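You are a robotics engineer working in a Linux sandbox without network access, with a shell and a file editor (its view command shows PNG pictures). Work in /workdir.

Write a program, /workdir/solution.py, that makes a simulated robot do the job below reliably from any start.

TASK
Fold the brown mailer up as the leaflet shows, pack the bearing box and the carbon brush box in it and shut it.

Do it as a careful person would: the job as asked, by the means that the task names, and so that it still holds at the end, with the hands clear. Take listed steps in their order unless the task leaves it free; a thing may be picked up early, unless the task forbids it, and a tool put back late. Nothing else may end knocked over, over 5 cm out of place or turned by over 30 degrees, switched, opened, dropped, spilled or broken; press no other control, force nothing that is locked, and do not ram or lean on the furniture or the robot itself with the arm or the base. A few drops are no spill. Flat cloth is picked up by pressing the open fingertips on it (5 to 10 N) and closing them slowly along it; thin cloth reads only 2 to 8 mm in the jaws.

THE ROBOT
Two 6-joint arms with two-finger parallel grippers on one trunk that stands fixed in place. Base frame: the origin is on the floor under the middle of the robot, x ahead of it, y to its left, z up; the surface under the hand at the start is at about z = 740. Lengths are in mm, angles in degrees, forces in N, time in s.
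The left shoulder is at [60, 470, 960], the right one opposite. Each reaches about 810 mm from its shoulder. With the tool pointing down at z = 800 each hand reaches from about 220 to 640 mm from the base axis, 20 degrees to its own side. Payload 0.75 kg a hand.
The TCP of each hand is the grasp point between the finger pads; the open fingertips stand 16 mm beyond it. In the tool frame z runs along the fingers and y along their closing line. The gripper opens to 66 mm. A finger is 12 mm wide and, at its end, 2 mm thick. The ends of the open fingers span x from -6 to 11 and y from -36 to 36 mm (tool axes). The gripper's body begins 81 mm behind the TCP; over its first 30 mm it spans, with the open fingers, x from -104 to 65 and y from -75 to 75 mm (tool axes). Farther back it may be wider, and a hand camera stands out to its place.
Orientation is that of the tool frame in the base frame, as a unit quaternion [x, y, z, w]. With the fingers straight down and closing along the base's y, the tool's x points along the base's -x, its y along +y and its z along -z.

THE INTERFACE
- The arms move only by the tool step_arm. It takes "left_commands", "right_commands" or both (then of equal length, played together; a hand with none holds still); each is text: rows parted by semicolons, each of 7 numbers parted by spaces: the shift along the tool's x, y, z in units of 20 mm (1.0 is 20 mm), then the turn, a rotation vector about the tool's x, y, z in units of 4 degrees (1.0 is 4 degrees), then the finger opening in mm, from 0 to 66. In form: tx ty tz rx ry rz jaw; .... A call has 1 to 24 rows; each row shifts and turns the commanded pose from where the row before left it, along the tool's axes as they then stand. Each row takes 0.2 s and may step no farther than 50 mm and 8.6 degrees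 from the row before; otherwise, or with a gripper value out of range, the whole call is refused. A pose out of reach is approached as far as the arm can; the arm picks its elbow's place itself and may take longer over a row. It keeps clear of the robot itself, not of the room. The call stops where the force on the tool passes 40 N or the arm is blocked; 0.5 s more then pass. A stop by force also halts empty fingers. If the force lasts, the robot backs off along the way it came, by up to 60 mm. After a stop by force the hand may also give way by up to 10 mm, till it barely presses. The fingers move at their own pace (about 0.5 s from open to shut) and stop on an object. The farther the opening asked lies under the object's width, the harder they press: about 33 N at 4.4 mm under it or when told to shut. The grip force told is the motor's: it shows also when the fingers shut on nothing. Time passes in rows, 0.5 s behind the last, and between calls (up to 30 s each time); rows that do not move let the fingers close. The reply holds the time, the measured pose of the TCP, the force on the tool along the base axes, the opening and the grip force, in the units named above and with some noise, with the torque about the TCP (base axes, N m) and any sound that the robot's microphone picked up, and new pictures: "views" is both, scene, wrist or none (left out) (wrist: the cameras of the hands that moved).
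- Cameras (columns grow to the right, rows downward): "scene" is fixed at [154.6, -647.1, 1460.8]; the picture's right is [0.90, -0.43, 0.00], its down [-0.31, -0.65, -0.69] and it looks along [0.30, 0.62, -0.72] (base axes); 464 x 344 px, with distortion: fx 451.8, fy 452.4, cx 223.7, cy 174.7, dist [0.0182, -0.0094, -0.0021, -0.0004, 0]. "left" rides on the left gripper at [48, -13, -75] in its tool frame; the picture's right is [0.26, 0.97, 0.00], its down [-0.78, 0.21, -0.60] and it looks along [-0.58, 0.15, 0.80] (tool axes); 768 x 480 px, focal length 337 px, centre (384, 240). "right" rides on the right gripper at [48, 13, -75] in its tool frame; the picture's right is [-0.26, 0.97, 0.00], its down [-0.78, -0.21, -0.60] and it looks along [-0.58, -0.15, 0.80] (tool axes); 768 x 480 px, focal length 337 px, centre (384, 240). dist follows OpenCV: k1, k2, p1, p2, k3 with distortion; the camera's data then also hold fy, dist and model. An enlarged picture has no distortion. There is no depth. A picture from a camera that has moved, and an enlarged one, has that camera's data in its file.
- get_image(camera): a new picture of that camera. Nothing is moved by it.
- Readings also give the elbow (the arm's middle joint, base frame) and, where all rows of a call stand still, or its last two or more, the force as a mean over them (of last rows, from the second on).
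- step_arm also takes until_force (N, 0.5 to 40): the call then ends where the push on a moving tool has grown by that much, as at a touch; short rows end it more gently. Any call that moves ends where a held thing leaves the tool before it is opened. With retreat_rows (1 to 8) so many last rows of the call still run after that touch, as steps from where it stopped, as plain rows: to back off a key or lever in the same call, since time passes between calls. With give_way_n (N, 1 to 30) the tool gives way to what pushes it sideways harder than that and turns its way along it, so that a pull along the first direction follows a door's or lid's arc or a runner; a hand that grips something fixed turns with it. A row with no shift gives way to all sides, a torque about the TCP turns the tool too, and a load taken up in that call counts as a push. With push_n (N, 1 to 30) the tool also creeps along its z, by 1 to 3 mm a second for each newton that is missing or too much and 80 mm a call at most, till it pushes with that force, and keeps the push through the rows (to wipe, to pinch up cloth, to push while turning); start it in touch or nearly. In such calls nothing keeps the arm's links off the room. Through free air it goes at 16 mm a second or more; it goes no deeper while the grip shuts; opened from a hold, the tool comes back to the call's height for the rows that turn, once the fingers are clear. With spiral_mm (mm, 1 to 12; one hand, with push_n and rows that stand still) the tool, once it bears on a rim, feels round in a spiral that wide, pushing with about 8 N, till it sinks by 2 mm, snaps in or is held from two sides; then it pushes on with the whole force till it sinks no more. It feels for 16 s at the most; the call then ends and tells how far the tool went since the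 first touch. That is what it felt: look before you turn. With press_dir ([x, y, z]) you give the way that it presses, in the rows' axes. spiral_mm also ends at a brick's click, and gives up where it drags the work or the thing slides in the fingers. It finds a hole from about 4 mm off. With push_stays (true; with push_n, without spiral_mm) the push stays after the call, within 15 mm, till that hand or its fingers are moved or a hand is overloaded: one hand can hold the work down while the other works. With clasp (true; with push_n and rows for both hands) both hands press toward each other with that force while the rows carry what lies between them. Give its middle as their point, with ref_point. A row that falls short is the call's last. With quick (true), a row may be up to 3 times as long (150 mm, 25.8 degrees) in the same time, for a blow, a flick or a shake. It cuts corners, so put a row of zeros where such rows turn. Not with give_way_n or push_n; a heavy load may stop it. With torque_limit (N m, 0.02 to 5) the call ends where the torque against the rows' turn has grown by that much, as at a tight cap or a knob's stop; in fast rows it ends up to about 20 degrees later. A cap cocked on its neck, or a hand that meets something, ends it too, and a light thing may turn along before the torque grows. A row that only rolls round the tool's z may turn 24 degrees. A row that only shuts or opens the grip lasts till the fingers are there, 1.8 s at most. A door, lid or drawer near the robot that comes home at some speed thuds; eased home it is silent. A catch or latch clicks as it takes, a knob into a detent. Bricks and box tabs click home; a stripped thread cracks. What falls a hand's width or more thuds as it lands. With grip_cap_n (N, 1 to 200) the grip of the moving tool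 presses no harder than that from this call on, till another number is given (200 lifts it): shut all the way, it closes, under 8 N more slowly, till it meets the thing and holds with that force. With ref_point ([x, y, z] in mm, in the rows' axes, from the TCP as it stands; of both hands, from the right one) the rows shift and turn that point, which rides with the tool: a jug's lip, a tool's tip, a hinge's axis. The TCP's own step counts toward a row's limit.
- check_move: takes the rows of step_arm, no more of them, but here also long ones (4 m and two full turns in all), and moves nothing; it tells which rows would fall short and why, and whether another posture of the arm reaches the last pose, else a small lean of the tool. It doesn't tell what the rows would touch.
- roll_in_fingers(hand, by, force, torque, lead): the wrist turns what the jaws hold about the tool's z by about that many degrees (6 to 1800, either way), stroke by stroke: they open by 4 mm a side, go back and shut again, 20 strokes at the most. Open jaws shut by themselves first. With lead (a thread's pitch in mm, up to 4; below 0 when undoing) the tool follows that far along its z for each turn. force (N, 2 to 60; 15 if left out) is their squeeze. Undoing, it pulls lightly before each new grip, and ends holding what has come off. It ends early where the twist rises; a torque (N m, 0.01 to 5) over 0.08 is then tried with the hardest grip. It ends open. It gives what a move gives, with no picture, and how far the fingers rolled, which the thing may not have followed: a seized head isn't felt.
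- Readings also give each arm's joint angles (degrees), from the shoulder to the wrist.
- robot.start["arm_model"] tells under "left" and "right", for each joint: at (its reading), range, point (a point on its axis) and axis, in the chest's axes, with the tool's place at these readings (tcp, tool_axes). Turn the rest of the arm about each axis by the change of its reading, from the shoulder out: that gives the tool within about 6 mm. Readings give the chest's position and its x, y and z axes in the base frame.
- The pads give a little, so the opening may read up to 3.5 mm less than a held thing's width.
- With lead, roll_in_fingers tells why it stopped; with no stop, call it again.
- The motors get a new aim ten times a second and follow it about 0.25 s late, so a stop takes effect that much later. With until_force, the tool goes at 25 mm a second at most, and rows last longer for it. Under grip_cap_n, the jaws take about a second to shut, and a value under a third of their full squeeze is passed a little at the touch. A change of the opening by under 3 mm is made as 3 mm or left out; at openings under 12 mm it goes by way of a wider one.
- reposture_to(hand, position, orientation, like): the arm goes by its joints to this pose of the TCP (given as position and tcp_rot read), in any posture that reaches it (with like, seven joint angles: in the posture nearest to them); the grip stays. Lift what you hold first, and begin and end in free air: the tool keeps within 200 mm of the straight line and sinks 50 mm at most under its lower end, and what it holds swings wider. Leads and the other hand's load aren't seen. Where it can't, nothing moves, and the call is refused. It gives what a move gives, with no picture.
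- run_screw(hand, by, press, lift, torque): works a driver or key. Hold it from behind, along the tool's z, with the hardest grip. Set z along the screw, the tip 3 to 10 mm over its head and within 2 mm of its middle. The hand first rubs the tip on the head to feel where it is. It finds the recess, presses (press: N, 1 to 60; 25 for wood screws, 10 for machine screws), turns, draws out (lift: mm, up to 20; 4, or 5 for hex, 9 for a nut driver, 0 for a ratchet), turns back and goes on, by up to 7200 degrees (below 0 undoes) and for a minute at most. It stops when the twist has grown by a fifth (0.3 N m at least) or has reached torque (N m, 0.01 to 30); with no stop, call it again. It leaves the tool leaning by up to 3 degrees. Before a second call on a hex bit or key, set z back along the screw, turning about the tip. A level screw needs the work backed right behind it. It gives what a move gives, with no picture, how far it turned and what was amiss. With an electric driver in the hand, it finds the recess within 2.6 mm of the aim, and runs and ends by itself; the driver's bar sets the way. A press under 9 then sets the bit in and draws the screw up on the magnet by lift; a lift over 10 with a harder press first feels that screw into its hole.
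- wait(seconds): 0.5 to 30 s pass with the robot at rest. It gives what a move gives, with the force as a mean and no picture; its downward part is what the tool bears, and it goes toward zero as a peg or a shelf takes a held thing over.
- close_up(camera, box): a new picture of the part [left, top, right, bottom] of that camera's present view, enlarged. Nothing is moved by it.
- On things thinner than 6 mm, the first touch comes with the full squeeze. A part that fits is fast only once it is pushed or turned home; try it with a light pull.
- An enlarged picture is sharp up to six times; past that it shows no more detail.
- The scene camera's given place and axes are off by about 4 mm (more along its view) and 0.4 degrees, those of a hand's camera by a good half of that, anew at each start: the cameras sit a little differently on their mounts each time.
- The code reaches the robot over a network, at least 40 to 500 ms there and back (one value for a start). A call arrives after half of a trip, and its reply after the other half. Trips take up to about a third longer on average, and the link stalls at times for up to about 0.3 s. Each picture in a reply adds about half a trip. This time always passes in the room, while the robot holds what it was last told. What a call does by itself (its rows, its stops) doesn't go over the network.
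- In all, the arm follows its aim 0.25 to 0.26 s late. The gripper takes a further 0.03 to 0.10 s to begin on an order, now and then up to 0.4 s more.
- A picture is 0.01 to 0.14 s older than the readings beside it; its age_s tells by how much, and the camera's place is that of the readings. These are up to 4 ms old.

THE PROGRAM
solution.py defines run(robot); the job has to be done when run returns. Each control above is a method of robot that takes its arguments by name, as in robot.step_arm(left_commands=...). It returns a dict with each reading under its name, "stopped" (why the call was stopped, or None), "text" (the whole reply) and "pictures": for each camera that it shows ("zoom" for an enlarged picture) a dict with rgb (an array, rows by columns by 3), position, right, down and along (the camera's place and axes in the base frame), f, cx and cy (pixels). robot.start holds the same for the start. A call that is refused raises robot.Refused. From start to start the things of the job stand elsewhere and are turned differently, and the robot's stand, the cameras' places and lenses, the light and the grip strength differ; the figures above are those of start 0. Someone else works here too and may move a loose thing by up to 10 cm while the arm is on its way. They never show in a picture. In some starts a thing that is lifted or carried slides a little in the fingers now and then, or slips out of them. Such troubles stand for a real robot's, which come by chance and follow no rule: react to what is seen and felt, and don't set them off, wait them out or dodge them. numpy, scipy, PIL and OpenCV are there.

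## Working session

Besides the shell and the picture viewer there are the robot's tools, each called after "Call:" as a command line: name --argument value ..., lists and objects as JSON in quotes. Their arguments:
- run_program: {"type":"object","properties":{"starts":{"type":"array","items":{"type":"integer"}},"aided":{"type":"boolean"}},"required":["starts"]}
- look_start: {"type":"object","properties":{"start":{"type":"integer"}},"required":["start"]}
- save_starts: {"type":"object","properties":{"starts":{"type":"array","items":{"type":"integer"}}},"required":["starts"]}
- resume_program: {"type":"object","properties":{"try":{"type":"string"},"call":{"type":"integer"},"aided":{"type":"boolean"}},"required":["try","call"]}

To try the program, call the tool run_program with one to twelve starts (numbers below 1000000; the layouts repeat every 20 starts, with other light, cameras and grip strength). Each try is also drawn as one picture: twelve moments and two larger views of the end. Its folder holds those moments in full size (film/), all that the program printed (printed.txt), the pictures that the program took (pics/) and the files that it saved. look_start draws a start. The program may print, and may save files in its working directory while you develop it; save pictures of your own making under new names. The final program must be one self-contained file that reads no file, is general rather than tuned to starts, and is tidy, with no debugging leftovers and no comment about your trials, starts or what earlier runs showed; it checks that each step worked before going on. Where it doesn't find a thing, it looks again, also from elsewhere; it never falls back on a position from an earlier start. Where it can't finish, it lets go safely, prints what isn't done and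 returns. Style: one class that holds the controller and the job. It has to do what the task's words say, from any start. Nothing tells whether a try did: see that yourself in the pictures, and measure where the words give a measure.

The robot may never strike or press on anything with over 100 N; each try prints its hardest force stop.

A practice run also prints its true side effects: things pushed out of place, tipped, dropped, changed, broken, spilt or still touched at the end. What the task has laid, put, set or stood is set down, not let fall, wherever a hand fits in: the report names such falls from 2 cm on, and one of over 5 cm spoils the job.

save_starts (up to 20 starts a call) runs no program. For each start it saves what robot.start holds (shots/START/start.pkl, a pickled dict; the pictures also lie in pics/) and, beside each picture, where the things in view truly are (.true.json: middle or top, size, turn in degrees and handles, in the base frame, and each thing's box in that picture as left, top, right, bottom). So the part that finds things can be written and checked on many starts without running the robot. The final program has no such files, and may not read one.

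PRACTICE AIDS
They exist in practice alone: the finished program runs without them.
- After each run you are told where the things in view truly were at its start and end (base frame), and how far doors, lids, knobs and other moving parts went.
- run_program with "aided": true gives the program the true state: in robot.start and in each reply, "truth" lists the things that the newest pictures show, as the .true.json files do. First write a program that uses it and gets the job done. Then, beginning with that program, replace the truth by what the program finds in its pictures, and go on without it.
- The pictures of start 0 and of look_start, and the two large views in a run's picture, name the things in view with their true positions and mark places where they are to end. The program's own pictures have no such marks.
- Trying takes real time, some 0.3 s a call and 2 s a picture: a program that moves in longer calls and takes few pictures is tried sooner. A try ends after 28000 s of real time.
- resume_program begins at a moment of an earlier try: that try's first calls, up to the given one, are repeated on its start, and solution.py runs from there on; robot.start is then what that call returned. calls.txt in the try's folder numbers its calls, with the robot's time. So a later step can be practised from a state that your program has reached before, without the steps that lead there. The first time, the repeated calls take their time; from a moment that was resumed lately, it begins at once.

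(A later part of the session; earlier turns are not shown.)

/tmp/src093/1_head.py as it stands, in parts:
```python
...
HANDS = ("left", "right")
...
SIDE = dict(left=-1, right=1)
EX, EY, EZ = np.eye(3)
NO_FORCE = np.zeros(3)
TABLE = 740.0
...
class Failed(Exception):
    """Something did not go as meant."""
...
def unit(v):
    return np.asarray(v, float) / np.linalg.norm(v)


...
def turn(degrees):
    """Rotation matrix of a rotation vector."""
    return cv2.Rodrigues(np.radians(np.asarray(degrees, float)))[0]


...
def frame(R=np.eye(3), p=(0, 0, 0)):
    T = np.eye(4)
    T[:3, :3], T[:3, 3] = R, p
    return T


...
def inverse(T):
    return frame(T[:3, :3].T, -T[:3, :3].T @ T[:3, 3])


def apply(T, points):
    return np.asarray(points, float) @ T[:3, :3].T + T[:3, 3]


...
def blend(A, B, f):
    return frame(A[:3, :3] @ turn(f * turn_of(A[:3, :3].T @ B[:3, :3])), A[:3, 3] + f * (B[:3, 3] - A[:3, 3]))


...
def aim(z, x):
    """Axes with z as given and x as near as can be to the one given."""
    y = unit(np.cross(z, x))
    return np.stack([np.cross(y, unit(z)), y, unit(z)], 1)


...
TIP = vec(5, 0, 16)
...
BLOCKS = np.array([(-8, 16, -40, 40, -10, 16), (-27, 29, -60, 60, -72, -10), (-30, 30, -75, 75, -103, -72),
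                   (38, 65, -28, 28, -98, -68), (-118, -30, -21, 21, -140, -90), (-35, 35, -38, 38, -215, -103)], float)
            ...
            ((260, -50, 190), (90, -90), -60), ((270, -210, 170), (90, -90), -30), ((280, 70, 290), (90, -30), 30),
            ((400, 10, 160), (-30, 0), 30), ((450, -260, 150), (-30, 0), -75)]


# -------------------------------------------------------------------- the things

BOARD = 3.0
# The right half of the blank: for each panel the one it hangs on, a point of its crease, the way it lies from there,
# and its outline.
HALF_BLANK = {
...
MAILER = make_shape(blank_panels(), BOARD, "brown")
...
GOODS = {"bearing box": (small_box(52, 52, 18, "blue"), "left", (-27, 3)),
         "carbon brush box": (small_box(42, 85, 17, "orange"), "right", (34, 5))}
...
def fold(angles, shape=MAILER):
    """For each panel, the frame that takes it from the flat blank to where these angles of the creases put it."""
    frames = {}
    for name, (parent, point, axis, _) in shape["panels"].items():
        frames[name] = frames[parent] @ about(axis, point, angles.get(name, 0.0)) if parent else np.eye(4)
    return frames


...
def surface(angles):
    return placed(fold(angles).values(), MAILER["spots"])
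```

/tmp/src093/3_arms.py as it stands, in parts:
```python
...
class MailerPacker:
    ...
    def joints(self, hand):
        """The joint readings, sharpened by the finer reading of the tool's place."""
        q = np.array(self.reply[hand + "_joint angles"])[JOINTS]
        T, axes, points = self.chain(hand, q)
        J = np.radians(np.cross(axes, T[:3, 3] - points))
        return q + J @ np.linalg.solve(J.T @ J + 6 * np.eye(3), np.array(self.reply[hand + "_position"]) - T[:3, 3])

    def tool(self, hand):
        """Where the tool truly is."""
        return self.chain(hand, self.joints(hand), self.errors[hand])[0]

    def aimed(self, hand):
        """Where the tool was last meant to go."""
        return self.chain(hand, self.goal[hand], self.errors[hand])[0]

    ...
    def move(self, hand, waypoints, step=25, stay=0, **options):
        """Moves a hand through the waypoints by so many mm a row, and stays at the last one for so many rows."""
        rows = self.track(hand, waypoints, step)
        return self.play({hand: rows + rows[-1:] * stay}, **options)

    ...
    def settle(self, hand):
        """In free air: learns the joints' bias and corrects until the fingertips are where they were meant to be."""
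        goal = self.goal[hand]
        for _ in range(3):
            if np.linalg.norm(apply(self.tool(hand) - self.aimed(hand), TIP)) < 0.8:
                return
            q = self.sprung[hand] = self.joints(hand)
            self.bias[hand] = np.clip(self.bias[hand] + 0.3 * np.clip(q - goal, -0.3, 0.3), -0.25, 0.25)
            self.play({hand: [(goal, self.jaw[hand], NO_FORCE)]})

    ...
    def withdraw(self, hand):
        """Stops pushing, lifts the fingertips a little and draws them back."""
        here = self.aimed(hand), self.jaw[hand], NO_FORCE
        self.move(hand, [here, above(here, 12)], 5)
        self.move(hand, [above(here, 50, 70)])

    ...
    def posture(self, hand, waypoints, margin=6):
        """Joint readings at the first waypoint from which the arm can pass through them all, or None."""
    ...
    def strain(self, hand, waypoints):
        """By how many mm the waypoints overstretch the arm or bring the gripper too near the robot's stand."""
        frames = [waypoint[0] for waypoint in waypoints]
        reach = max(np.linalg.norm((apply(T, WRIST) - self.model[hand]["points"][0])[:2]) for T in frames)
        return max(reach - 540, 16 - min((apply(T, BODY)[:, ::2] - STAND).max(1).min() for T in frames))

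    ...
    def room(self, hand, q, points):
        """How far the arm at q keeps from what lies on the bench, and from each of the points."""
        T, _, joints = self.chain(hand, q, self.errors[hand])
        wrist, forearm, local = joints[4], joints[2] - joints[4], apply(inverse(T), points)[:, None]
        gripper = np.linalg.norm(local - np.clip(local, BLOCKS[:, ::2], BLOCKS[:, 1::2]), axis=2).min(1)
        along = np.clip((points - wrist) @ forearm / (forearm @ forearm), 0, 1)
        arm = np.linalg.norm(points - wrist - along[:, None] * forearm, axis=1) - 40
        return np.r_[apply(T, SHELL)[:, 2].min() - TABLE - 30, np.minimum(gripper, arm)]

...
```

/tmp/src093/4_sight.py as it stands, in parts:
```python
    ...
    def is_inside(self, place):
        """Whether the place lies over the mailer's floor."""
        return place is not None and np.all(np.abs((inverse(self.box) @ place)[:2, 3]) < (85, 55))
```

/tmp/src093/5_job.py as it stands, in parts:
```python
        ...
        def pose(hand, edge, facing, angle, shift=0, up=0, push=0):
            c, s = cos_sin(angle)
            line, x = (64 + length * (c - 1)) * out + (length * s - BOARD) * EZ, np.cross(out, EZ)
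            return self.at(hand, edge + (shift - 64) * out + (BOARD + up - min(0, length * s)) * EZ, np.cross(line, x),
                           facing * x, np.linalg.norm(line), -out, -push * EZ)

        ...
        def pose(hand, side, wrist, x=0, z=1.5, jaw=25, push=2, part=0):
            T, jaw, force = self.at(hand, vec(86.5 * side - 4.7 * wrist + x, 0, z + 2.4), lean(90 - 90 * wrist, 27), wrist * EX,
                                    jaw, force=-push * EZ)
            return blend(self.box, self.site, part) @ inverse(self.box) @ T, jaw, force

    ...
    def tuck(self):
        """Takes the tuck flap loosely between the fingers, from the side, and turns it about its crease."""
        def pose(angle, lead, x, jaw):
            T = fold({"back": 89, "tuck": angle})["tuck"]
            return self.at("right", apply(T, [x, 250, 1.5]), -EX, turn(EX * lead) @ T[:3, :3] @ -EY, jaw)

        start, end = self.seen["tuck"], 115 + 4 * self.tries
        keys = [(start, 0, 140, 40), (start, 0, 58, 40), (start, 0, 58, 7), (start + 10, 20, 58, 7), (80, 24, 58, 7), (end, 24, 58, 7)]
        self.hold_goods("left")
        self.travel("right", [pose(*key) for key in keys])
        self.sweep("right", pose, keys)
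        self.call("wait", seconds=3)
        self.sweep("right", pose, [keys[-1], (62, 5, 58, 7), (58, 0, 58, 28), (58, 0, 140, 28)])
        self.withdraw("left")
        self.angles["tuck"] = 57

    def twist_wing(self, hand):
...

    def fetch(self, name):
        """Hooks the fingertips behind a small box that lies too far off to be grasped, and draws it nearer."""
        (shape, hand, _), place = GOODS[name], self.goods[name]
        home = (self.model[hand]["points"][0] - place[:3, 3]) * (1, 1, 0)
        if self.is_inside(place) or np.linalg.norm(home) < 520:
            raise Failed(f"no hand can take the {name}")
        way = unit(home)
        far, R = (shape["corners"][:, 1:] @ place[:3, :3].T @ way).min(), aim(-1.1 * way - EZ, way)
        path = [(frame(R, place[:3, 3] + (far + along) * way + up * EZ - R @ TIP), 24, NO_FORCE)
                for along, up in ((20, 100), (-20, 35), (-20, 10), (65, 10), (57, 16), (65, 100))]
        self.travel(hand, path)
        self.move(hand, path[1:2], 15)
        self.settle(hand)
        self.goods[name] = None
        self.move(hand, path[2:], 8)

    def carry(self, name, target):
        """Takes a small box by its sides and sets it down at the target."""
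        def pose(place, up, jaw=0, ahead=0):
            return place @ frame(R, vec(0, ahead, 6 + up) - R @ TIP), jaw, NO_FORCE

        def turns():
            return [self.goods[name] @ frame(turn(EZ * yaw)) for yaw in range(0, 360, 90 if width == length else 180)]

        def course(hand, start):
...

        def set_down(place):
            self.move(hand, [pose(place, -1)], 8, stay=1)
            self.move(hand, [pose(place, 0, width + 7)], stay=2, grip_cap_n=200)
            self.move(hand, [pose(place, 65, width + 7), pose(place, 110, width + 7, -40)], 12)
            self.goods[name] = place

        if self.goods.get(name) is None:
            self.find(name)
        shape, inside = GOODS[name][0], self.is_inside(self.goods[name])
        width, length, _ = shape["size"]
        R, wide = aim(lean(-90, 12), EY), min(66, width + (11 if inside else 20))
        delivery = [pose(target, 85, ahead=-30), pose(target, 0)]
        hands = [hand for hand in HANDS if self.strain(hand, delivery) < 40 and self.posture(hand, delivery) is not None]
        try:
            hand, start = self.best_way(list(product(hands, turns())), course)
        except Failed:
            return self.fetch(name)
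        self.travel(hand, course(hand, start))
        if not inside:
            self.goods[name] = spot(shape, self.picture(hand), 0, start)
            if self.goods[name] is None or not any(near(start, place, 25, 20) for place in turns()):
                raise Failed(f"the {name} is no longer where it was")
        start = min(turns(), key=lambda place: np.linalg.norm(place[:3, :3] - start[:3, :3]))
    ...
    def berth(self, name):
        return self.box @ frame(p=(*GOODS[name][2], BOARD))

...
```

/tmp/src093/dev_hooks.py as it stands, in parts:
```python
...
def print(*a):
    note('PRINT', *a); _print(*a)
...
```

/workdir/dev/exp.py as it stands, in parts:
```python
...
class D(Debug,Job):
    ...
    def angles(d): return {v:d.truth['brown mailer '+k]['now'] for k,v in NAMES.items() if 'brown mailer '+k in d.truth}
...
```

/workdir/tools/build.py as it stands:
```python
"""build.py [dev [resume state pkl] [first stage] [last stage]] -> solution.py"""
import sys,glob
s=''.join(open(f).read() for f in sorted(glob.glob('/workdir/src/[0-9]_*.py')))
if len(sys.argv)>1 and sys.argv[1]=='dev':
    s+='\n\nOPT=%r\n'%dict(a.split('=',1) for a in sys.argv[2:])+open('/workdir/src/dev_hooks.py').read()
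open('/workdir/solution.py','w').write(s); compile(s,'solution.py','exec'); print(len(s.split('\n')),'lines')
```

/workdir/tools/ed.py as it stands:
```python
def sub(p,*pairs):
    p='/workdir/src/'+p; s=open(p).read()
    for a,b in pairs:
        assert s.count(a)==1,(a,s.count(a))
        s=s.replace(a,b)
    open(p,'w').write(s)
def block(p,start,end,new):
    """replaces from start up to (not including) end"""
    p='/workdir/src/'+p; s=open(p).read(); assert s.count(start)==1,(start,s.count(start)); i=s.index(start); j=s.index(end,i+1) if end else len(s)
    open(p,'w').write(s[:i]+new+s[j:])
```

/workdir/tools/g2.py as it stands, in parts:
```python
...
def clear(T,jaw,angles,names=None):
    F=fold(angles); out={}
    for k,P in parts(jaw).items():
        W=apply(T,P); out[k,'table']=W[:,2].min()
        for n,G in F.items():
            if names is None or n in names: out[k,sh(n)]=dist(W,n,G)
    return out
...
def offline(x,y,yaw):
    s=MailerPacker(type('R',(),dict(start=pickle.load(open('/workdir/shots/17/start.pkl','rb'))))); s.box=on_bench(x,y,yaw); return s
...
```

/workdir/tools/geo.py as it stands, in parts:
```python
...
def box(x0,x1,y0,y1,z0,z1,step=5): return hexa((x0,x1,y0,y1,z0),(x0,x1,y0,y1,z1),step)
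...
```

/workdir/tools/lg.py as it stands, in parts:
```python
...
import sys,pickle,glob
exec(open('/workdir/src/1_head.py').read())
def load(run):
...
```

```bash
cd /workdir; cat > /tmp/e2.py <<'EOF'
exec(open('/workdir/tools/ed.py').read())
sub('3_arms.py',('''            if np.linalg.norm(apply(self.tool(hand) - self.aimed(hand), TIP)) < 0.8:
                return
''','''            miss = np.linalg.norm(apply(self.tool(hand) - self.aimed(hand), TIP))
            if miss > 10:
                raise Failed(f"the {hand} hand is held up by something")
            if miss < 0.8:
                return
'''),('''        wrist, forearm, local = joints[4], joints[2] - joints[4], apply(inverse(T), points)[:, None]
        gripper = np.linalg.norm(local - np.clip(local, BLOCKS[:, ::2], BLOCKS[:, 1::2]), axis=2).min(1)
''','''        wrist, forearm = joints[4], joints[2] - joints[4]
'''),('np.minimum(gripper, arm)]','np.minimum(from_gripper(T, points), arm)]'))
sub('1_head.py',('''            ((400, 10, 160), (-30, 0), 30), ((450, -260, 150), (-30, 0), -75)]
''','''            ((400, 10, 160), (-30, 0), 30), ((450, -260, 150), (-30, 0), -75)]


def from_gripper(T, points):
    """How far each of the points lies from the gripper when the tool is at T."""
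    local = apply(inverse(T), points)[:, None]
    return np.linalg.norm(local - np.clip(local, BLOCKS[:, ::2], BLOCKS[:, 1::2]), axis=2).min(1)
'''))
block('5_job.py','    def fetch(self, name):','    def carry(self','''    def fetch(self, name):
        """Hooks the fingertips behind a small box that lies too near the mailer or too far off to be grasped, and draws it out."""
        shape, place = GOODS[name][0], self.goods[name]
        x, y, _ = (inverse(self.box) @ place)[:3, 3]
        hand = HANDS[int(x > 0)]
        home, beside = (self.model[hand]["points"][0] - place[:3, 3]) * (1, 1, 0), abs(x) < 225 and y < 140
        if self.is_inside(place) or not beside and np.linalg.norm(home) < 520:
            raise Failed(f"no hand can take the {name}")
        way = self.box[:3, 0] * SIDE[hand] if beside else unit(home)
        far, R = (shape["corners"][:, 1:] @ place[:3, :3].T @ way).min(), aim(-1.1 * way - EZ, way)
        path = [(frame(R, place[:3, 3] + (far + along) * way + up * EZ - R @ TIP), 24, NO_FORCE)
                for along, up in ((20, 100), (-14, 35), (-14, 10), (65, 10), (57, 16), (65, 100))]
        self.travel(hand, path)
        self.move(hand, path[1:2], 15)
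        self.settle(hand)
        self.goods[name] = None
        self.move(hand, path[2:], 8)

''')
sub('5_job.py',('''        def set_down(place):
''','''        def is_free(start):
            card = apply(self.box, surface(self.seen))
            return inside or all((from_gripper(pose(start, up)[0], card[card[:, 2] > TABLE + 20]) > 6).all() for up in (0, 40, 80, 120))

        def set_down(place):
'''),('list(product(hands, turns()))','list(product(hands, filter(is_free, turns())))'))
sub('5_job.py',('''        def pose(angle, lead, x, jaw):
            T = fold({"back": 89, "tuck": angle})["tuck"]
''','''        def pose(angle, lead, x, jaw, lid=0):
            T = fold({"back": 89, "lid": lid, "tuck": angle})["tuck"]
'''),('''        start, end = self.seen["tuck"], 115 + 4 * self.tries
        keys = [(start, 0, 140, 40), (start, 0, 58, 40), (start, 0, 58, 7), (start + 10, 20, 58, 7), (80, 24, 58, 7), (end, 24, 58, 7)]
''','''        start, lid = self.seen["tuck"], self.seen["back"] + self.seen["lid"] - 89
        keys = [(start, 0, 140, 40, lid), (start, 0, 58, 40, lid), (start, 0, 58, 7, lid), (start + 10, 20, 58, 7, 0), (80, 24, 58, 7, 0),
                (115 + 4 * self.tries, 24, 58, 7, 0)]
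'''),('''[keys[-1], (62, 5, 58, 7), (58, 0, 58, 28), (58, 0, 140, 28)])
        self.withdraw("left")
        self.angles["tuck"] = 57
''','''[keys[-1], (62, 5, 58, 7, 0), (58, 0, 58, 28, 0), (58, 0, 140, 28, 0)])
        self.withdraw("left")
        self.angles.update({"lid": 0, "tuck": 57})
'''),("def pose(angle, lead, x, jaw, lid=0):","def pose(angle, lead, x, jaw, lid):"))
EOF
python3 /tmp/e2.py
cat > /tmp/c3.py <<'EOF'
exec(open('/workdir/tools/g2.py').read())
A={n:89 for n in MAILER['panels']}; A.update({'floor':0,'lid':0,'tuck':0,'left wing':0,'right wing':0})
class Stop(Exception): pass
rng=np.random.default_rng(0)
for name,side in (('carbon brush box',1),('bearing box',-1)):
  print(name)
  for Y in (150,120,90,60,30,0,-30,-60):
    row=[]
    for X in (140,155,170,185,200,215,230):
        s=offline(385,0,-88); s.angles=dict(A); s.seen=dict(A)
        s.goods[name]=s.box@frame(turn(EZ*rng.uniform(0,180)),(X*side,Y,0))
        rec={}
        def travel(hand,path):
            rec['hand'],rec['path']=hand,path; raise Stop
        s.travel=travel
        try: s.carry(name,s.berth(name))
        except Stop:
            P=rec['path']; kind='G' if len(P)==2 else 'f'
            if kind=='G': W=[(frame(p=EZ*u)@P[1][0],62) for u in range(0,120,15)]
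            else: W=[(blend(a[0],b[0],t),24) for a,b in zip(P,P[1:]) for t in (0,.33,.66)]
            c=min((v,k) for T,j in W for k,v in clear(inverse(s.box)@T,j,A).items() if k[1]!='table')
            ok=s.posture(rec['hand'],P,2.5) is not None
            row.append(f"{kind}{'' if ok else '!'}{c[0]:3.0f}{c[1][1]:5s}s{s.strain(rec['hand'],P):4.0f}")
        except Failed as e: row.append('fail          ')
    print(f'{Y:4d}',' | '.join(row))
EOF
python3 /tmp/c3.py
```

```text
carbon brush box
 150 G 42rw   s  43 | G 10rw   s  20 | G 20rw   s  13 | G 27rw   s   6 | G 73rw   s  39 | G 37rw   s  -5 | G 88rw   s   0
 120 G 11rw   s  28 | G 24rw   s   4 | G 26rw   s  38 | G 40rw   s  18 | G 48rw   s  30 | G 25rw   s -29 | G 32rw   s -43
  90 f -1rw   s -50 | f  1rw   s -59 | f 15rw   s -67 | G 18rw   s -37 | G 31rw   s -54 | G 42rw   s -57 | G 28rw   s -69
  60 f -1ro   s -81 | f -1ro   s -82 | f  5rw   s -89 | G 12rw   s -58 | G 24rw   s -78 | G 11rw   s -86 | G 26rw   s -94
  30 f -1rbe  s-101 | f -1ro   s-108 | f  8rw   s-116 | G 21rw   s -94 | G 29rw   s -82 | G 41rw   s -88 | G 58rw   s-112
   0 f -1rbe  s-120 | G 19rw   s -96 | f 23ro   s-122 | G 25ro   s -43 | G 48rw   s-106 | G 56rw   s-117 | G 75rw   s-104
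 -30 G 12rw   s -93 | G 30ro   s -73 | G 49rw   s -78 | G  9rw   s-101 | f 43ro   s -92 | G 56rw   s -98 | G 52rw   s-107
 -60 f -1ri   s -61 | f -1ro   s -61 | f 13ro   s -61 | G 36rw   s -89 | G 27rw   s -92 | G 24rw   s -69 | G 15rw   s -89
bearing box
 150 G 23lw   s  23 | G 44lw   s  25 | G 20lw   s  -4 | G 19lw   s  -8 | G 21lw   s -20 | G 50lw   s -27 | G 77lw   s -30
 120 G 20lw   s  37 | G 17lw   s  -0 | G 32lw   s   9 | G  8lw   s -37 | G  6lw   s -45 | G 62lw   s -38 | G 71lw   s -57
  90 f -1lw   s -73 | f  8lw   s -82 | G  5lw   s -43 | G 19lw   s -52 | G 30lw   s -63 | G 16lw   s -78 | G 56lw   s -84
  60 f  1lo   s-102 | f  7lw   s-108 | f 18lw   s-116 | G  9lw   s -61 | G 30lw   s -87 | G 44lw   s -98 | G 20lw   s -95
  30 f -1lo   s-124 | f  3lw   s-130 | G  8lw   s -99 | G 14lw   s -99 | G 35lw   s-116 | G 30lw   s -99 | G 55lw   s-126
   0 f -1lo   s-106 | G 19lw   s-105 | G  7lw   s-103 | G 35lw   s-109 | G 44lw   s-106 | G 28lw   s-109 | G 67lw   s-106
 -30 G 11lw   s -83 | G 13lw   s -88 | G 14lw   s -88 | G 25lw   s -98 | G 38lw   s -88 | G 41lw   s-104 | G 59lw   s -92
 -60 G 40lo   s -43 | G 42lo   s -51 | G 49lw   s -50 | G 35lo   s -79 | G 56lw   s -68 | G 51lw   s -75 | G 61lw   s -79
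```

```bash
cd /workdir; python3 tools/build.py dev resume=093_start212/797 peek=tuck; sed -n 795,799p runs/093_start212/calls.txt | cut -c1-120
```

```text
1620 lines
795 1306.3 s reposture_to
796 1307.6 s wait
797 1307.8 s get_image
798 1311.4 s reposture_to
799 1312.6 s wait
```

Call:
resume_program --try "093_start212" --call 797 --aided true

```text
start 212: the program ran to its end; ended at 1809 s after 282 calls; force stops 0; side effects: none; picture: runs/094_start212/film.png
truly, at the start (base frame, mm): brown mailer middle [344.0, 71.0, 741.0], turned -79.0 degrees; bearing box middle [450.0, 339.0, 749.0], turned -111.0 degrees; brown mailer inside top [348.0, 72.0, 743.0], turned -79.0 degrees; carbon brush box middle [397.0, -240.0, 748.0], turned -171.0 degrees; brown mailer right inner wall middle [378.0, -108.0, 741.0], turned to 0.0 degrees (shut 90.0, open 0.0); brown mailer right wall top middle [372.0, -78.0, 741.0], turned to 0.0 degrees (shut 90.0, open 0.0); brown mailer right outer wall middle [367.0, -48.0, 741.0], turned to -0.0 degrees (shut 90.0, open 0.0); brown mailer right front ear middle [284.0, -57.0, 741.0], turned to -0.0 degrees (shut 90.0, open 0.0); brown mailer right back ear middle [447.0, -26.0, 741.0], turned to 0.0 degrees (shut 90.0, open 0.0); brown mailer left outer wall middle [322.0, 190.0, 741.0], turned to -0.0 degrees (shut 90.0, open 0.0); brown mailer left wall top middle [316.0, 220.0, 741.0], turned to 0.0 degrees (shut 90.0, open 0.0); brown mailer front wall middle [262.0, 56.0, 741.0], turned to 0.0 degrees (shut 90.0, open 0.0); brown mailer left front ear middle [242.0, 168.0, 741.0], turned to -0.0 degrees (shut 90.0, open 0.0); brown mailer left inner wall middle [310.0, 250.0, 741.0],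 turned to 0.0 degrees (shut 90.0, open 0.0); brown mailer left back ear middle [404.0, 199.0, 741.0], turned to 0.0 degrees (shut 90.0, open 0.0); brown mailer back wall middle [427.0, 87.0, 741.0], turned to -0.0 degrees (shut 90.0, open 0.0)
truly, at the end (base frame, mm): brown mailer middle [376.0, 6.0, 741.0], turned -86.0 degrees; bearing box middle [374.0, 38.0, 752.0], turned -86.0 degrees; brown mailer inside top [380.0, 6.0, 743.0], turned -86.0 degrees; carbon brush box middle [378.0, -31.0, 751.0], turned -176.0 degrees; green plug middle [348.0, -368.0, 770.0], turned -90.0 degrees; black plug middle [310.0, -368.0, 770.0], turned -90.0 degrees; brown mailer left wall top middle [370.0, 96.0, 796.0], turned to 91.5 degrees (shut 90.0, open 0.0); brown plug middle [386.0, -368.0, 770.0], turned -90.0 degrees; brown mailer right wall top middle [382.0, -84.0, 796.0], turned to 91.9 degrees (shut 90.0, open 0.0); blue plug middle [424.0, -368.0, 770.0], turned -90.0 degrees; brown mailer left outer wall middle [369.0, 99.0, 769.0], turned to 89.5 degrees (shut 90.0, open 0.0); brown mailer right outer wall middle [382.0, -88.0, 769.0], turned to 89.5 degrees (shut 90.0, open 0.0); brown mailer left lid wing middle [371.0, 87.0, 774.0], turned to 90.6 degrees (shut 90.0, open 0.0); brown mailer left inner wall middle [370.0, 92.0, 769.0], turned to 87.8 degrees (shut 90.0, open 0.0); brown mailer right lid wing middle [382.0, -77.0, 774.0], turned to 88.9 degrees (shut 90.0, open 0.0); brown mailer right inner wall middle [381.0, -81.0, 769.0], turned to 87.4 degrees (shut 90.0, open 0.0)
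truly, parts that move: brown mailer right inner wall turns from 90 (shut) to 0 (open) degrees: 0 at the start, 0 to 109.5 on the way, 87.4 at the end; brown mailer right wall top turns from 90 (shut) to 0 (open) degrees: 0 at the start, 0 to 98.2 on the way, 91.9 at the end; brown mailer right outer wall turns from 90 (shut) to 0 (open) degrees: -0 at the start, -4.4 to 90.6 on the way, 89.5 at the end; brown mailer right front ear turns from 90 (shut) to 0 (open) degrees: -0 at the start, -30.6 to 155.5 on the way, 89.5 at the end; brown mailer right back ear turns from 90 (shut) to 0 (open) degrees: 0 at the start, -59 to 153.3 on the way, 89.5 at the end; brown mailer left outer wall turns from 90 (shut) to 0 (open) degrees: -0 at the start, -6.1 to 90.8 on the way, 89.5 at the end; brown mailer left wall top turns from 90 (shut) to 0 (open) degrees: 0 at the start, 0 to 98 on the way, 91.5 at the end; brown mailer front wall turns from 90 (shut) to 0 (open) degrees: 0 at the start, 0 to 147.5 on the way, 89.4 at the end
The mailer is folded, packed and shut.
```

```bash
cd /workdir; grep -v peek runs/094_start212/dev.txt | sed -E 's/ (lt|li|rt|ri)[0-9]+\/[0-9?]+//g' | cut -c1-150; python3 tools/build.py; timeout 550 python3 tools/dry2.py 3 2>&1 | tail -3; grep -n "dev\|truth\|open(\|pickle" solution.py; awk 'length>140' solution.py | wc -l; python3 -m pyflakes solution.py 2>&1 | head
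```

```text
   packed? bearing box True truly (-28.9,3.6,0.8)
   bearing box (383,34,6) off (-2.7,1.3,1.6) age 0
   packed? carbon brush box False truly (195.2,93.5,87.8)
   carbon brush box (487,-186,91) off (1.2,0.8,-0.4) age 0
[802] <lambda> try0
  look 831 t1361 (380,2,-86) off(0.3,0.6,0.2)
   packed? carbon brush box True truly (34.9,0.8,-90.2)
   carbon brush box (384,-35,95) off (-0.9,2.5,1.3) age 0
[831] tuck T try0
   856  stopped in row 10 (right hand): the held thing left the tool; the commanded pose is now the measured one
  look 874 t1432 (380,3,-86) off(0.4,-0.1,0.3) T65/66
[874] twist_wing right rw try0
  look 913 t1502 (380,3,-86) off(-0.1,0.4,0.2) rw42/42
[913] pinch_wing right rw try0
  look 958 t1587 (380,3,-86) off(-0.3,0.4,0.4) rw88/88
[958] twist_wing left lw try0
  look 998 t1663 (380,3,-86) off(-0.3,1.1,0.3) lw39/40
[998] pinch_wing left lw try0
  look 1043 t1744 (379,3,-86) off(-0.4,0.7,0.2) lw90/91
[1043] shut L T try0
  look 1079 t1809 (378,4,-86) off(-0.1,-0.4,0.1) L84/? T91/?
PRINT The mailer is folded, packed and shut.
cpu 6 time 1808.7 calls 1079
1501 lines
 shut ['lid'] 65s {'swing': 24, 'q5': 20, 'strain': 7, 'apart': 17} [385. -10. -88.]  
The mailer is folded, packed and shut.
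 sim 1581s calls 761 pics 131 cpu 18
10
python3.13: No module named pyflakes
```

```bash
cd /workdir; cp solution.py /tmp/sol095.py; rm -rf /tmp/src095; cp -r src /tmp/src095
```

```text
(no output)
```

Call:
run_program --starts '[112,113,114,115,116,117,118,119,120,121,122,123]'

```text
start 112: the program ran to its end; ended at 1772 s after 1032 calls; force stops 0; side effects: none; picture: runs/095_start112/film.png
truly, at the start (base frame, mm): brown mailer middle [344.0, 71.0, 741.0], turned -79.0 degrees; bearing box middle [450.0, 339.0, 749.0], turned -111.0 degrees; brown mailer inside top [348.0, 72.0, 743.0], turned -79.0 degrees; carbon brush box middle [397.0, -240.0, 748.0], turned -171.0 degrees; brown mailer right wall top middle [372.0, -78.0, 741.0], turned to 0.0 degrees (shut 90.0, open 0.0); brown mailer right inner wall middle [378.0, -108.0, 741.0], turned to 0.0 degrees (shut 90.0, open 0.0); brown mailer right outer wall middle [367.0, -48.0, 741.0], turned to -0.0 degrees (shut 90.0, open 0.0); brown mailer right front ear middle [284.0, -57.0, 741.0], turned to -0.0 degrees (shut 90.0, open 0.0); brown mailer right back ear middle [447.0, -26.0, 741.0], turned to 0.0 degrees (shut 90.0, open 0.0); brown mailer left wall top middle [316.0, 220.0, 741.0], turned to 0.0 degrees (shut 90.0, open 0.0); brown mailer left outer wall middle [322.0, 190.0, 741.0], turned to -0.0 degrees (shut 90.0, open 0.0); brown mailer left back ear middle [404.0, 199.0, 741.0], turned to 0.0 degrees (shut 90.0, open 0.0); brown mailer left inner wall middle [310.0, 250.0, 741.0], turned to 0.0 degrees (shut 90.0, open 0.0); brown mailer front wall middle [262.0, 56.0, 741.0], turned to 0.0 degrees (shut 90.0, open 0.0); brown mailer left front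 ear middle [242.0, 168.0, 741.0], turned to -0.0 degrees (shut 90.0, open 0.0); brown mailer back wall middle [427.0, 87.0, 741.0], turned to -0.0 degrees (shut 90.0, open 0.0)
truly, at the end (base frame, mm): green plug middle [348.0, -368.0, 770.0], turned -90.0 degrees; black plug middle [310.0, -368.0, 770.0], turned -90.0 degrees; brown mailer left wall top middle [368.0, 95.0, 796.0], turned to 93.5 degrees (shut 90.0, open 0.0); brown plug middle [386.0, -368.0, 770.0], turned -90.0 degrees; brown mailer right wall top middle [380.0, -85.0, 797.0], turned to 88.7 degrees (shut 90.0, open 0.0); blue plug middle [424.0, -368.0, 770.0], turned -90.0 degrees; brown mailer left outer wall middle [368.0, 99.0, 769.0], turned to 89.5 degrees (shut 90.0, open 0.0); brown mailer left lid wing middle [369.0, 87.0, 774.0], turned to 90.4 degrees (shut 90.0, open 0.0); brown mailer left inner wall middle [368.0, 92.0, 769.0], turned to 85.7 degrees (shut 90.0, open 0.0); brown mailer right outer wall middle [380.0, -88.0, 769.0], turned to 89.5 degrees (shut 90.0, open 0.0); brown mailer right lid wing middle [379.0, -77.0, 774.0], turned to 89.6 degrees (shut 90.0, open 0.0); brown mailer right inner wall middle [379.0, -81.0, 770.0], turned to 90.5 degrees (shut 90.0, open 0.0); brown mailer lid middle [374.0, 5.0, 794.0], turned to 91.4 degrees (shut 90.0, open 0.0); brown mailer front wall middle [317.0, 2.0, 769.0], turned to 89.3 degrees (shut 90.0, open 0.0); brown mailer tuck flap middle [320.0, 2.0, 768.0], turned to 88.1 degrees (shut 90.0, open 0.0); brown mailer back wall middle [430.0, 9.0, 769.0], turned to 91.0 degrees (shut 90.0, open 0.0)
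truly, parts that move: brown mailer right wall top turns from 90 (shut) to 0 (open) degrees: 0 at the start, 0 to 98.1 on the way, 88.7 at the end; brown mailer right inner wall turns from 90 (shut) to 0 (open) degrees: 0 at the start, 0 to 110.6 on the way, 90.5 at the end; brown mailer right outer wall turns from 90 (shut) to 0 (open) degrees: -0 at the start, -4.5 to 90.5 on the way, 89.5 at the end; brown mailer right front ear turns from 90 (shut) to 0 (open) degrees: -0 at the start, -57.5 to 156.5 on the way, 89.5 at the end; brown mailer right back ear turns from 90 (shut) to 0 (open) degrees: 0 at the start, -32.2 to 152.5 on the way, 89.5 at the end; brown mailer left wall top turns from 90 (shut) to 0 (open) degrees: 0 at the start, 0 to 97.9 on the way, 93.5 at the end; brown mailer left outer wall turns from 90 (shut) to 0 (open) degrees: -0 at the start, -6.3 to 90.8 on the way, 89.5 at the end; brown mailer left back ear turns from 90 (shut) to 0 (open) degrees: 0 at the start, -32.2 to 154.6 on the way, 89.5 at the end
The mailer is folded, packed and shut.

start 113: the program ran to its end; ended at 1568 s after 1060 calls; force stops 0; side effects: none; picture: runs/095_start113/film.png
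truly, at the start (base frame, mm): brown mailer middle [361.0, -115.0, 741.0], turned -3.0 degrees; bearing box middle [454.0, 205.0, 749.0], turned 38.0 degrees; brown mailer inside top [362.0, -111.0, 743.0], turned -3.0 degrees; carbon brush box middle [432.0, -329.0, 748.0], turned -31.0 degrees; brown mailer lid middle [370.0, 51.0, 741.0], turned to -0.0 degrees (shut 90.0, open 0.0); brown mailer tuck flap middle [374.0, 130.0, 741.0], turned to -0.0 degrees (shut 90.0, open 0.0); brown mailer left lid wing middle [268.0, 58.0, 741.0], turned to 0.0 degrees (shut 90.0, open 0.0); blue plug middle [424.0, -518.0, 770.0], turned -90.0 degrees; brown plug middle [386.0, -518.0, 770.0], turned -90.0 degrees; brown mailer back wall middle [366.0, -31.0, 741.0], turned to -0.0 degrees (shut 90.0, open 0.0); green plug middle [348.0, -518.0, 770.0], turned -90.0 degrees; brown mailer right lid wing middle [472.0, 47.0, 741.0], turned to 0.0 degrees (shut 90.0, open 0.0); brown mailer left back ear middle [251.0, -26.0, 741.0], turned to 0.0 degrees (shut 90.0, open 0.0); brown mailer right front ear middle [472.0, -203.0, 741.0], turned to -0.0 degrees (shut 90.0, open 0.0); black plug middle [310.0, -518.0, 770.0], turned -90.0 degrees; brown mailer front wall middle [357.0, -198.0, 741.0], turned to 0.0 degrees (shut 90.0, open 0.0)
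truly, at the end (base frame, mm): brown mailer left wall top middle [384.0, 79.0, 797.0], turned to 84.9 degrees (shut 90.0, open 0.0); brown mailer right wall top middle [389.0, -101.0, 796.0], turned to 93.1 degrees (shut 90.0, open 0.0); brown mailer left outer wall middle [384.0, 82.0, 769.0], turned to 89.5 degrees (shut 90.0, open 0.0); brown mailer left lid wing middle [384.0, 71.0, 774.0], turned to 88.9 degrees (shut 90.0, open 0.0); brown mailer right outer wall middle [389.0, -105.0, 769.0], turned to 89.5 degrees (shut 90.0, open 0.0); brown mailer left inner wall middle [384.0, 75.0, 770.0], turned to 94.3 degrees (shut 90.0, open 0.0); brown mailer right lid wing middle [389.0, -93.0, 774.0], turned to 88.9 degrees (shut 90.0, open 0.0); brown mailer right inner wall middle [389.0, -97.0, 769.0], turned to 86.1 degrees (shut 90.0, open 0.0); brown mailer lid middle [387.0, -11.0, 794.0], turned to 91.5 degrees (shut 90.0, open 0.0); folded work shorts middle [412.0, 437.0, 764.0], turned -89.0 degrees; brown mailer front wall middle [330.0, -13.0, 769.0], turned to 89.3 degrees (shut 90.0, open 0.0); brown mailer tuck flap middle [333.0, -13.0, 768.0], turned to 88.0 degrees (shut 90.0, open 0.0); green plug middle [348.0, -518.0, 770.0], turned -90.0 degrees; black plug middle [310.0, -518.0, 770.0], turned -90.0 degrees; brown plug middle [386.0, -518.0, 770.0], turned -90.0 degrees; folded work shorts middle [403.0, 432.0, 748.0], turned -91.0 degrees
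truly, parts that move: brown mailer lid turns from 90 (shut) to 0 (open) degrees: -0 at the start, -2.1 to 91.5 on the way, 91.5 at the end; brown mailer tuck flap turns from 90 (shut) to 0 (open) degrees: -0 at the start, -0 to 123.4 on the way, 88 at the end; brown mailer left lid wing turns from 90 (shut) to 0 (open) degrees: 0 at the start, -0.6 to 149.5 on the way, 88.9 at the end; brown mailer back wall turns from 90 (shut) to 0 (open) degrees: -0 at the start, -0 to 150.6 on the way, 90.9 at the end; brown mailer right lid wing turns from 90 (shut) to 0 (open) degrees: 0 at the start, -14.3 to 154.1 on the way, 88.9 at the end; brown mailer left back ear turns from 90 (shut) to 0 (open) degrees: 0 at the start, -36 to 149.9 on the way, 89.5 at the end; brown mailer right front ear turns from 90 (shut) to 0 (open) degrees: -0 at the start, -45.7 to 156.3 on the way, 89.5 at the end; brown mailer front wall turns from 90 (shut) to 0 (open) degrees: 0 at the start, 0 to 151.3 on the way, 89.3 at the end
The mailer is folded, packed and shut.

start 114: the program ran to its end; ended at 1994 s after 1137 calls; force stops 0; side effects: none; picture: runs/095_start114/film.png
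truly, at the start (base frame, mm): brown mailer middle [346.0, -102.0, 741.0], turned -85.0 degrees; bearing box middle [364.0, 146.0, 749.0], turned -176.0 degrees; brown mailer inside top [350.0, -102.0, 743.0], turned -85.0 degrees; carbon brush box middle [430.0, -388.0, 748.0], turned -22.0 degrees; brown mailer right inner wall middle [363.0, -284.0, 741.0], turned to 0.0 degrees (shut 90.0, open 0.0); brown plug middle [386.0, -568.0, 770.0], turned -90.0 degrees; blue plug middle [424.0, -568.0, 770.0], turned -90.0 degrees; green plug middle [348.0, -568.0, 770.0], turned -90.0 degrees; brown mailer right wall top middle [360.0, -254.0, 741.0], turned to 0.0 degrees (shut 90.0, open 0.0); brown mailer left front ear middle [253.0, 4.0, 741.0], turned to -0.0 degrees (shut 90.0, open 0.0); brown mailer left outer wall middle [335.0, 18.0, 741.0], turned to -0.0 degrees (shut 90.0, open 0.0); black plug middle [310.0, -568.0, 770.0], turned -90.0 degrees; brown mailer left wall top middle [332.0, 49.0, 741.0], turned to 0.0 degrees (shut 90.0, open 0.0); brown mailer left inner wall middle [329.0, 79.0, 741.0], turned to 0.0 degrees (shut 90.0, open 0.0); brown mailer right outer wall middle [357.0, -223.0, 741.0], turned to -0.0 degrees (shut 90.0, open 0.0); brown mailer right back ear middle [439.0, -209.0, 741.0], turned to 0.0 degrees (shut 90.0, open 0.0)
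truly, at the end (base frame, mm): brown mailer left wall top middle [380.0, 81.0, 797.0], turned to 89.4 degrees (shut 90.0, open 0.0); brown mailer right wall top middle [385.0, -100.0, 796.0], turned to 90.7 degrees (shut 90.0, open 0.0); brown mailer left outer wall middle [380.0, 84.0, 769.0], turned to 89.5 degrees (shut 90.0, open 0.0); brown mailer right outer wall middle [386.0, -103.0, 769.0], turned to 89.5 degrees (shut 90.0, open 0.0); brown mailer left lid wing middle [380.0, 73.0, 774.0], turned to 88.9 degrees (shut 90.0, open 0.0); brown mailer right lid wing middle [386.0, -92.0, 774.0], turned to 88.9 degrees (shut 90.0, open 0.0); brown mailer left inner wall middle [380.0, 77.0, 770.0], turned to 89.8 degrees (shut 90.0, open 0.0); brown mailer right inner wall middle [385.0, -96.0, 769.0], turned to 88.6 degrees (shut 90.0, open 0.0); folded work shorts middle [412.0, 387.0, 764.0], turned -89.0 degrees; folded work shorts middle [403.0, 382.0, 748.0], turned -91.0 degrees; brown mailer lid middle [383.0, -9.0, 794.0], turned to 91.5 degrees (shut 90.0, open 0.0); brown mailer front wall middle [326.0, -11.0, 769.0], turned to 89.4 degrees (shut 90.0, open 0.0); brown mailer tuck flap middle [329.0, -11.0, 768.0], turned to 88.0 degrees (shut 90.0, open 0.0); brown mailer back wall middle [439.0, -8.0, 769.0], turned to 91.0 degrees (shut 90.0, open 0.0); green plug middle [348.0, -568.0, 770.0], turned -90.0 degrees; black plug middle [310.0, -568.0, 770.0], turned -90.0 degrees
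truly, parts that move: brown mailer right inner wall turns from 90 (shut) to 0 (open) degrees: 0 at the start, 0 to 109.2 on the way, 88.6 at the end; brown mailer right wall top turns from 90 (shut) to 0 (open) degrees: 0 at the start, -1.2 to 98.2 on the way, 90.7 at the end; brown mailer left front ear turns from 90 (shut) to 0 (open) degrees: -0 at the start, -57.9 to 159.2 on the way, 89.5 at the end; brown mailer left outer wall turns from 90 (shut) to 0 (open) degrees: -0 at the start, -1.8 to 90.7 on the way, 89.5 at the end; brown mailer left wall top turns from 90 (shut) to 0 (open) degrees: 0 at the start, -5 to 98.1 on the way, 89.4 at the end; brown mailer left inner wall turns from 90 (shut) to 0 (open) degrees: 0 at the start, 0 to 110 on the way, 89.8 at the end; brown mailer right outer wall turns from 90 (shut) to 0 (open) degrees: -0 at the start, -0.2 to 90.5 on the way, 89.5 at the end; brown mailer right back ear turns from 90 (shut) to 0 (open) degrees: 0 at the start, -37.3 to 155 on the way, 89.5 at the end
The mailer is folded, packed and shut.

start 115: the program ran to its end; ended at 1499 s after 943 calls; force stops 0; side effects: none; picture: runs/095_start115/film.png
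truly, at the start (base frame, mm): brown mailer middle [341.0, -11.0, 741.0], turned -90.0 degrees; bearing box middle [386.0, 259.0, 749.0], turned -69.0 degrees; brown mailer inside top [345.0, -11.0, 743.0], turned -90.0 degrees; carbon brush box middle [439.0, -284.0, 748.0], turned 115.0 degrees; brown mailer right wall top middle [341.0, -163.0, 741.0], turned to 0.0 degrees (shut 90.0, open 0.0); brown mailer right outer wall middle [341.0, -132.0, 741.0], turned to -0.0 degrees (shut 90.0, open 0.0); brown mailer right inner wall middle [341.0, -193.0, 741.0], turned to 0.0 degrees (shut 90.0, open 0.0); brown mailer right front ear middle [258.0, -126.0, 741.0], turned to -0.0 degrees (shut 90.0, open 0.0); brown mailer right back ear middle [424.0, -126.0, 741.0], turned to 0.0 degrees (shut 90.0, open 0.0); brown mailer left front ear middle [258.0, 104.0, 741.0], turned to -0.0 degrees (shut 90.0, open 0.0); brown mailer left outer wall middle [341.0, 110.0, 741.0], turned to -0.0 degrees (shut 90.0, open 0.0); brown mailer left wall top middle [341.0, 141.0, 741.0], turned to 0.0 degrees (shut 90.0, open 0.0); brown mailer front wall middle [257.0, -11.0, 741.0], turned to 0.0 degrees (shut 90.0, open 0.0); brown mailer left inner wall middle [341.0, 171.0, 741.0], turned to 0.0 degrees (shut 90.0, open 0.0); brown mailer back wall middle [425.0, -11.0, 741.0], turned to -0.0 degrees (shut 90.0, open 0.0); brown mailer right lid wing middle [508.0, -113.0, 741.0], turned to 0.0 degrees (shut 90.0, open 0.0)
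truly, at the end (base frame, mm): brown mailer right wall top middle [377.0, -103.0, 797.0], turned to 86.6 degrees (shut 90.0, open 0.0); brown mailer left wall top middle [375.0, 78.0, 796.0], turned to 92.5 degrees (shut 90.0, open 0.0); brown mailer right outer wall middle [377.0, -106.0, 769.0], turned to 89.5 degrees (shut 90.0, open 0.0); brown mailer left outer wall middle [375.0, 81.0, 769.0], turned to 89.5 degrees (shut 90.0, open 0.0); brown mailer right lid wing middle [377.0, -95.0, 774.0], turned to 88.9 degrees (shut 90.0, open 0.0); brown mailer left lid wing middle [376.0, 70.0, 774.0], turned to 88.9 degrees (shut 90.0, open 0.0); brown mailer right inner wall middle [377.0, -99.0, 770.0], turned to 92.7 degrees (shut 90.0, open 0.0); brown mailer left inner wall middle [375.0, 74.0, 769.0], turned to 86.7 degrees (shut 90.0, open 0.0); green plug middle [348.0, -468.0, 770.0], turned -90.0 degrees; black plug middle [310.0, -468.0, 770.0], turned -90.0 degrees; brown plug middle [386.0, -468.0, 770.0], turned -90.0 degrees; blue plug middle [424.0, -468.0, 770.0], turned -90.0 degrees; brown mailer lid middle [377.0, -12.0, 794.0], turned to 91.2 degrees (shut 90.0, open 0.0); brown mailer front wall middle [319.0, -13.0, 769.0], turned to 89.2 degrees (shut 90.0, open 0.0); brown mailer tuck flap middle [322.0, -13.0, 768.0], turned to 88.3 degrees (shut 90.0, open 0.0); brown mailer back wall middle [432.0, -12.0, 769.0], turned to 91.2 degrees (shut 90.0, open 0.0)
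truly, parts that move: brown mailer right wall top turns from 90 (shut) to 0 (open) degrees: 0 at the start, 0 to 98 on the way, 86.6 at the end; brown mailer right outer wall turns from 90 (shut) to 0 (open) degrees: -0 at the start, -4.2 to 90.5 on the way, 89.5 at the end; brown mailer right inner wall turns from 90 (shut) to 0 (open) degrees: 0 at the start, -0.1 to 118 on the way, 92.7 at the end; brown mailer right front ear turns from 90 (shut) to 0 (open) degrees: -0 at the start, -33.7 to 157.5 on the way, 89.5 at the end; brown mailer right back ear turns from 90 (shut) to 0 (open) degrees: 0 at the start, -52.1 to 157.4 on the way, 89.5 at the end; brown mailer left front ear turns from 90 (shut) to 0 (open) degrees: -0 at the start, -33.7 to 155.8 on the way, 89.5 at the end; brown mailer left outer wall turns from 90 (shut) to 0 (open) degrees: -0 at the start, -0.2 to 90.7 on the way, 89.5 at the end; brown mailer left wall top turns from 90 (shut) to 0 (open) degrees: 0 at the start, 0 to 98.2 on the way, 92.5 at the end
The mailer is folded, packed and shut.

start 116: the program ran to its end; ended at 1732 s after 1039 calls; force stops 0; side effects: none; picture: runs/095_start116/film.png
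truly, at the start (base frame, mm): brown mailer middle [341.0, -43.0, 741.0], turned -72.0 degrees; bearing box middle [415.0, 191.0, 749.0], turned -134.0 degrees; brown mailer inside top [345.0, -42.0, 743.0], turned -72.0 degrees; carbon brush box middle [347.0, -306.0, 748.0], turned -175.0 degrees; brown mailer right inner wall middle [398.0, -216.0, 741.0], turned to 0.0 degrees (shut 90.0, open 0.0); brown mailer right wall top middle [389.0, -187.0, 741.0], turned to 0.0 degrees (shut 90.0, open 0.0); brown mailer right outer wall middle [379.0, -158.0, 741.0], turned to -0.0 degrees (shut 90.0, open 0.0); brown mailer right back ear middle [456.0, -126.0, 741.0], turned to 0.0 degrees (shut 90.0, open 0.0); brown mailer right front ear middle [299.0, -178.0, 741.0], turned to -0.0 degrees (shut 90.0, open 0.0); brown mailer left back ear middle [383.0, 92.0, 741.0], turned to 0.0 degrees (shut 90.0, open 0.0); brown mailer left outer wall middle [303.0, 71.0, 741.0], turned to -0.0 degrees (shut 90.0, open 0.0); brown mailer left wall top middle [293.0, 101.0, 741.0], turned to 0.0 degrees (shut 90.0, open 0.0); brown mailer left inner wall middle [283.0, 129.0, 741.0], turned to 0.0 degrees (shut 90.0, open 0.0); brown mailer right lid wing middle [532.0, -87.0, 741.0], turned to 0.0 degrees (shut 90.0, open 0.0); brown mailer left lid wing middle [468.0, 106.0, 741.0], turned to 0.0 degrees (shut 90.0, open 0.0); brown mailer left front ear middle [226.0, 39.0, 741.0], turned to -0.0 degrees (shut 90.0, open 0.0)
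truly, at the end (base frame, mm): brown mailer left wall top middle [374.0, 74.0, 796.0], turned to 92.6 degrees (shut 90.0, open 0.0); brown mailer right wall top middle [376.0, -106.0, 797.0], turned to 87.2 degrees (shut 90.0, open 0.0); brown mailer left outer wall middle [374.0, 77.0, 769.0], turned to 89.5 degrees (shut 90.0, open 0.0); brown mailer right outer wall middle [376.0, -110.0, 769.0], turned to 89.5 degrees (shut 90.0, open 0.0); brown mailer left lid wing middle [374.0, 66.0, 774.0], turned to 90.1 degrees (shut 90.0, open 0.0); brown mailer right lid wing middle [376.0, -98.0, 774.0], turned to 90.4 degrees (shut 90.0, open 0.0); brown mailer left inner wall middle [374.0, 70.0, 769.0], turned to 86.7 degrees (shut 90.0, open 0.0); brown mailer right inner wall middle [376.0, -103.0, 770.0], turned to 92.0 degrees (shut 90.0, open 0.0); brown mailer lid middle [375.0, -16.0, 794.0], turned to 91.3 degrees (shut 90.0, open 0.0); folded work shorts middle [414.0, 441.0, 764.0], turned -90.0 degrees; green plug middle [348.0, -518.0, 770.0], turned -90.0 degrees; black plug middle [310.0, -518.0, 770.0], turned -90.0 degrees; brown mailer front wall middle [318.0, -17.0, 769.0], turned to 89.3 degrees (shut 90.0, open 0.0); brown plug middle [386.0, -518.0, 770.0], turned -90.0 degrees; brown mailer tuck flap middle [321.0, -17.0, 768.0], turned to 88.2 degrees (shut 90.0, open 0.0); folded work shorts middle [403.0, 433.0, 748.0], turned -91.0 degrees
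truly, parts that move: brown mailer right inner wall turns from 90 (shut) to 0 (open) degrees: 0 at the start, 0 to 112.8 on the way, 92 at the end; brown mailer right wall top turns from 90 (shut) to 0 (open) degrees: 0 at the start, 0 to 98.1 on the way, 87.2 at the end; brown mailer right outer wall turns from 90 (shut) to 0 (open) degrees: -0 at the start, -4.2 to 90.5 on the way, 89.5 at the end; brown mailer right back ear turns from 90 (shut) to 0 (open) degrees: 0 at the start, -38 to 152.7 on the way, 89.5 at the end; brown mailer right front ear turns from 90 (shut) to 0 (open) degrees: -0 at the start, -29.2 to 156.4 on the way, 89.5 at the end; brown mailer left back ear turns from 90 (shut) to 0 (open) degrees: 0 at the start, -38 to 155.6 on the way, 89.5 at the end; brown mailer left outer wall turns from 90 (shut) to 0 (open) degrees: -0 at the start, -6.3 to 90.5 on the way, 89.5 at the end; brown mailer left wall top turns from 90 (shut) to 0 (open) degrees: 0 at the start, 0 to 98 on the way, 92.6 at the end
Trouble: the carbon brush box isn't in the fingers
The mailer is folded, packed and shut.

start 117: the program ran to its end; ended at 1771 s after 1136 calls; force stops 0; side effects: none; picture: runs/095_start117/film.png
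truly, at the start (base frame, mm): brown mailer middle [345.0, 23.0, 741.0], turned -87.0 degrees; bearing box middle [443.0, 352.0, 749.0], turned 171.0 degrees; brown mailer inside top [349.0, 24.0, 743.0], turned -87.0 degrees; carbon brush box middle [431.0, -275.0, 748.0], turned 22.0 degrees; brown mailer left inner wall middle [335.0, 205.0, 741.0], turned to 0.0 degrees (shut 90.0, open 0.0); brown mailer left wall top middle [337.0, 175.0, 741.0], turned to 0.0 degrees (shut 90.0, open 0.0); brown mailer left outer wall middle [338.0, 144.0, 741.0], turned to -0.0 degrees (shut 90.0, open 0.0); brown mailer left back ear middle [421.0, 143.0, 741.0], turned to 0.0 degrees (shut 90.0, open 0.0); brown mailer left front ear middle [256.0, 133.0, 741.0], turned to -0.0 degrees (shut 90.0, open 0.0); brown mailer left lid wing middle [507.0, 135.0, 741.0], turned to 0.0 degrees (shut 90.0, open 0.0); brown mailer back wall middle [429.0, 28.0, 741.0], turned to -0.0 degrees (shut 90.0, open 0.0); brown mailer front wall middle [262.0, 19.0, 741.0], turned to 0.0 degrees (shut 90.0, open 0.0); brown mailer right front ear middle [269.0, -96.0, 741.0], turned to -0.0 degrees (shut 90.0, open 0.0); brown mailer lid middle [511.0, 33.0, 741.0], turned to -0.0 degrees (shut 90.0, open 0.0); brown mailer right outer wall middle [352.0, -97.0, 741.0], turned to -0.0 degrees (shut 90.0, open 0.0); brown mailer right wall top middle [354.0, -128.0, 741.0], turned to 0.0 degrees (shut 90.0, open 0.0)
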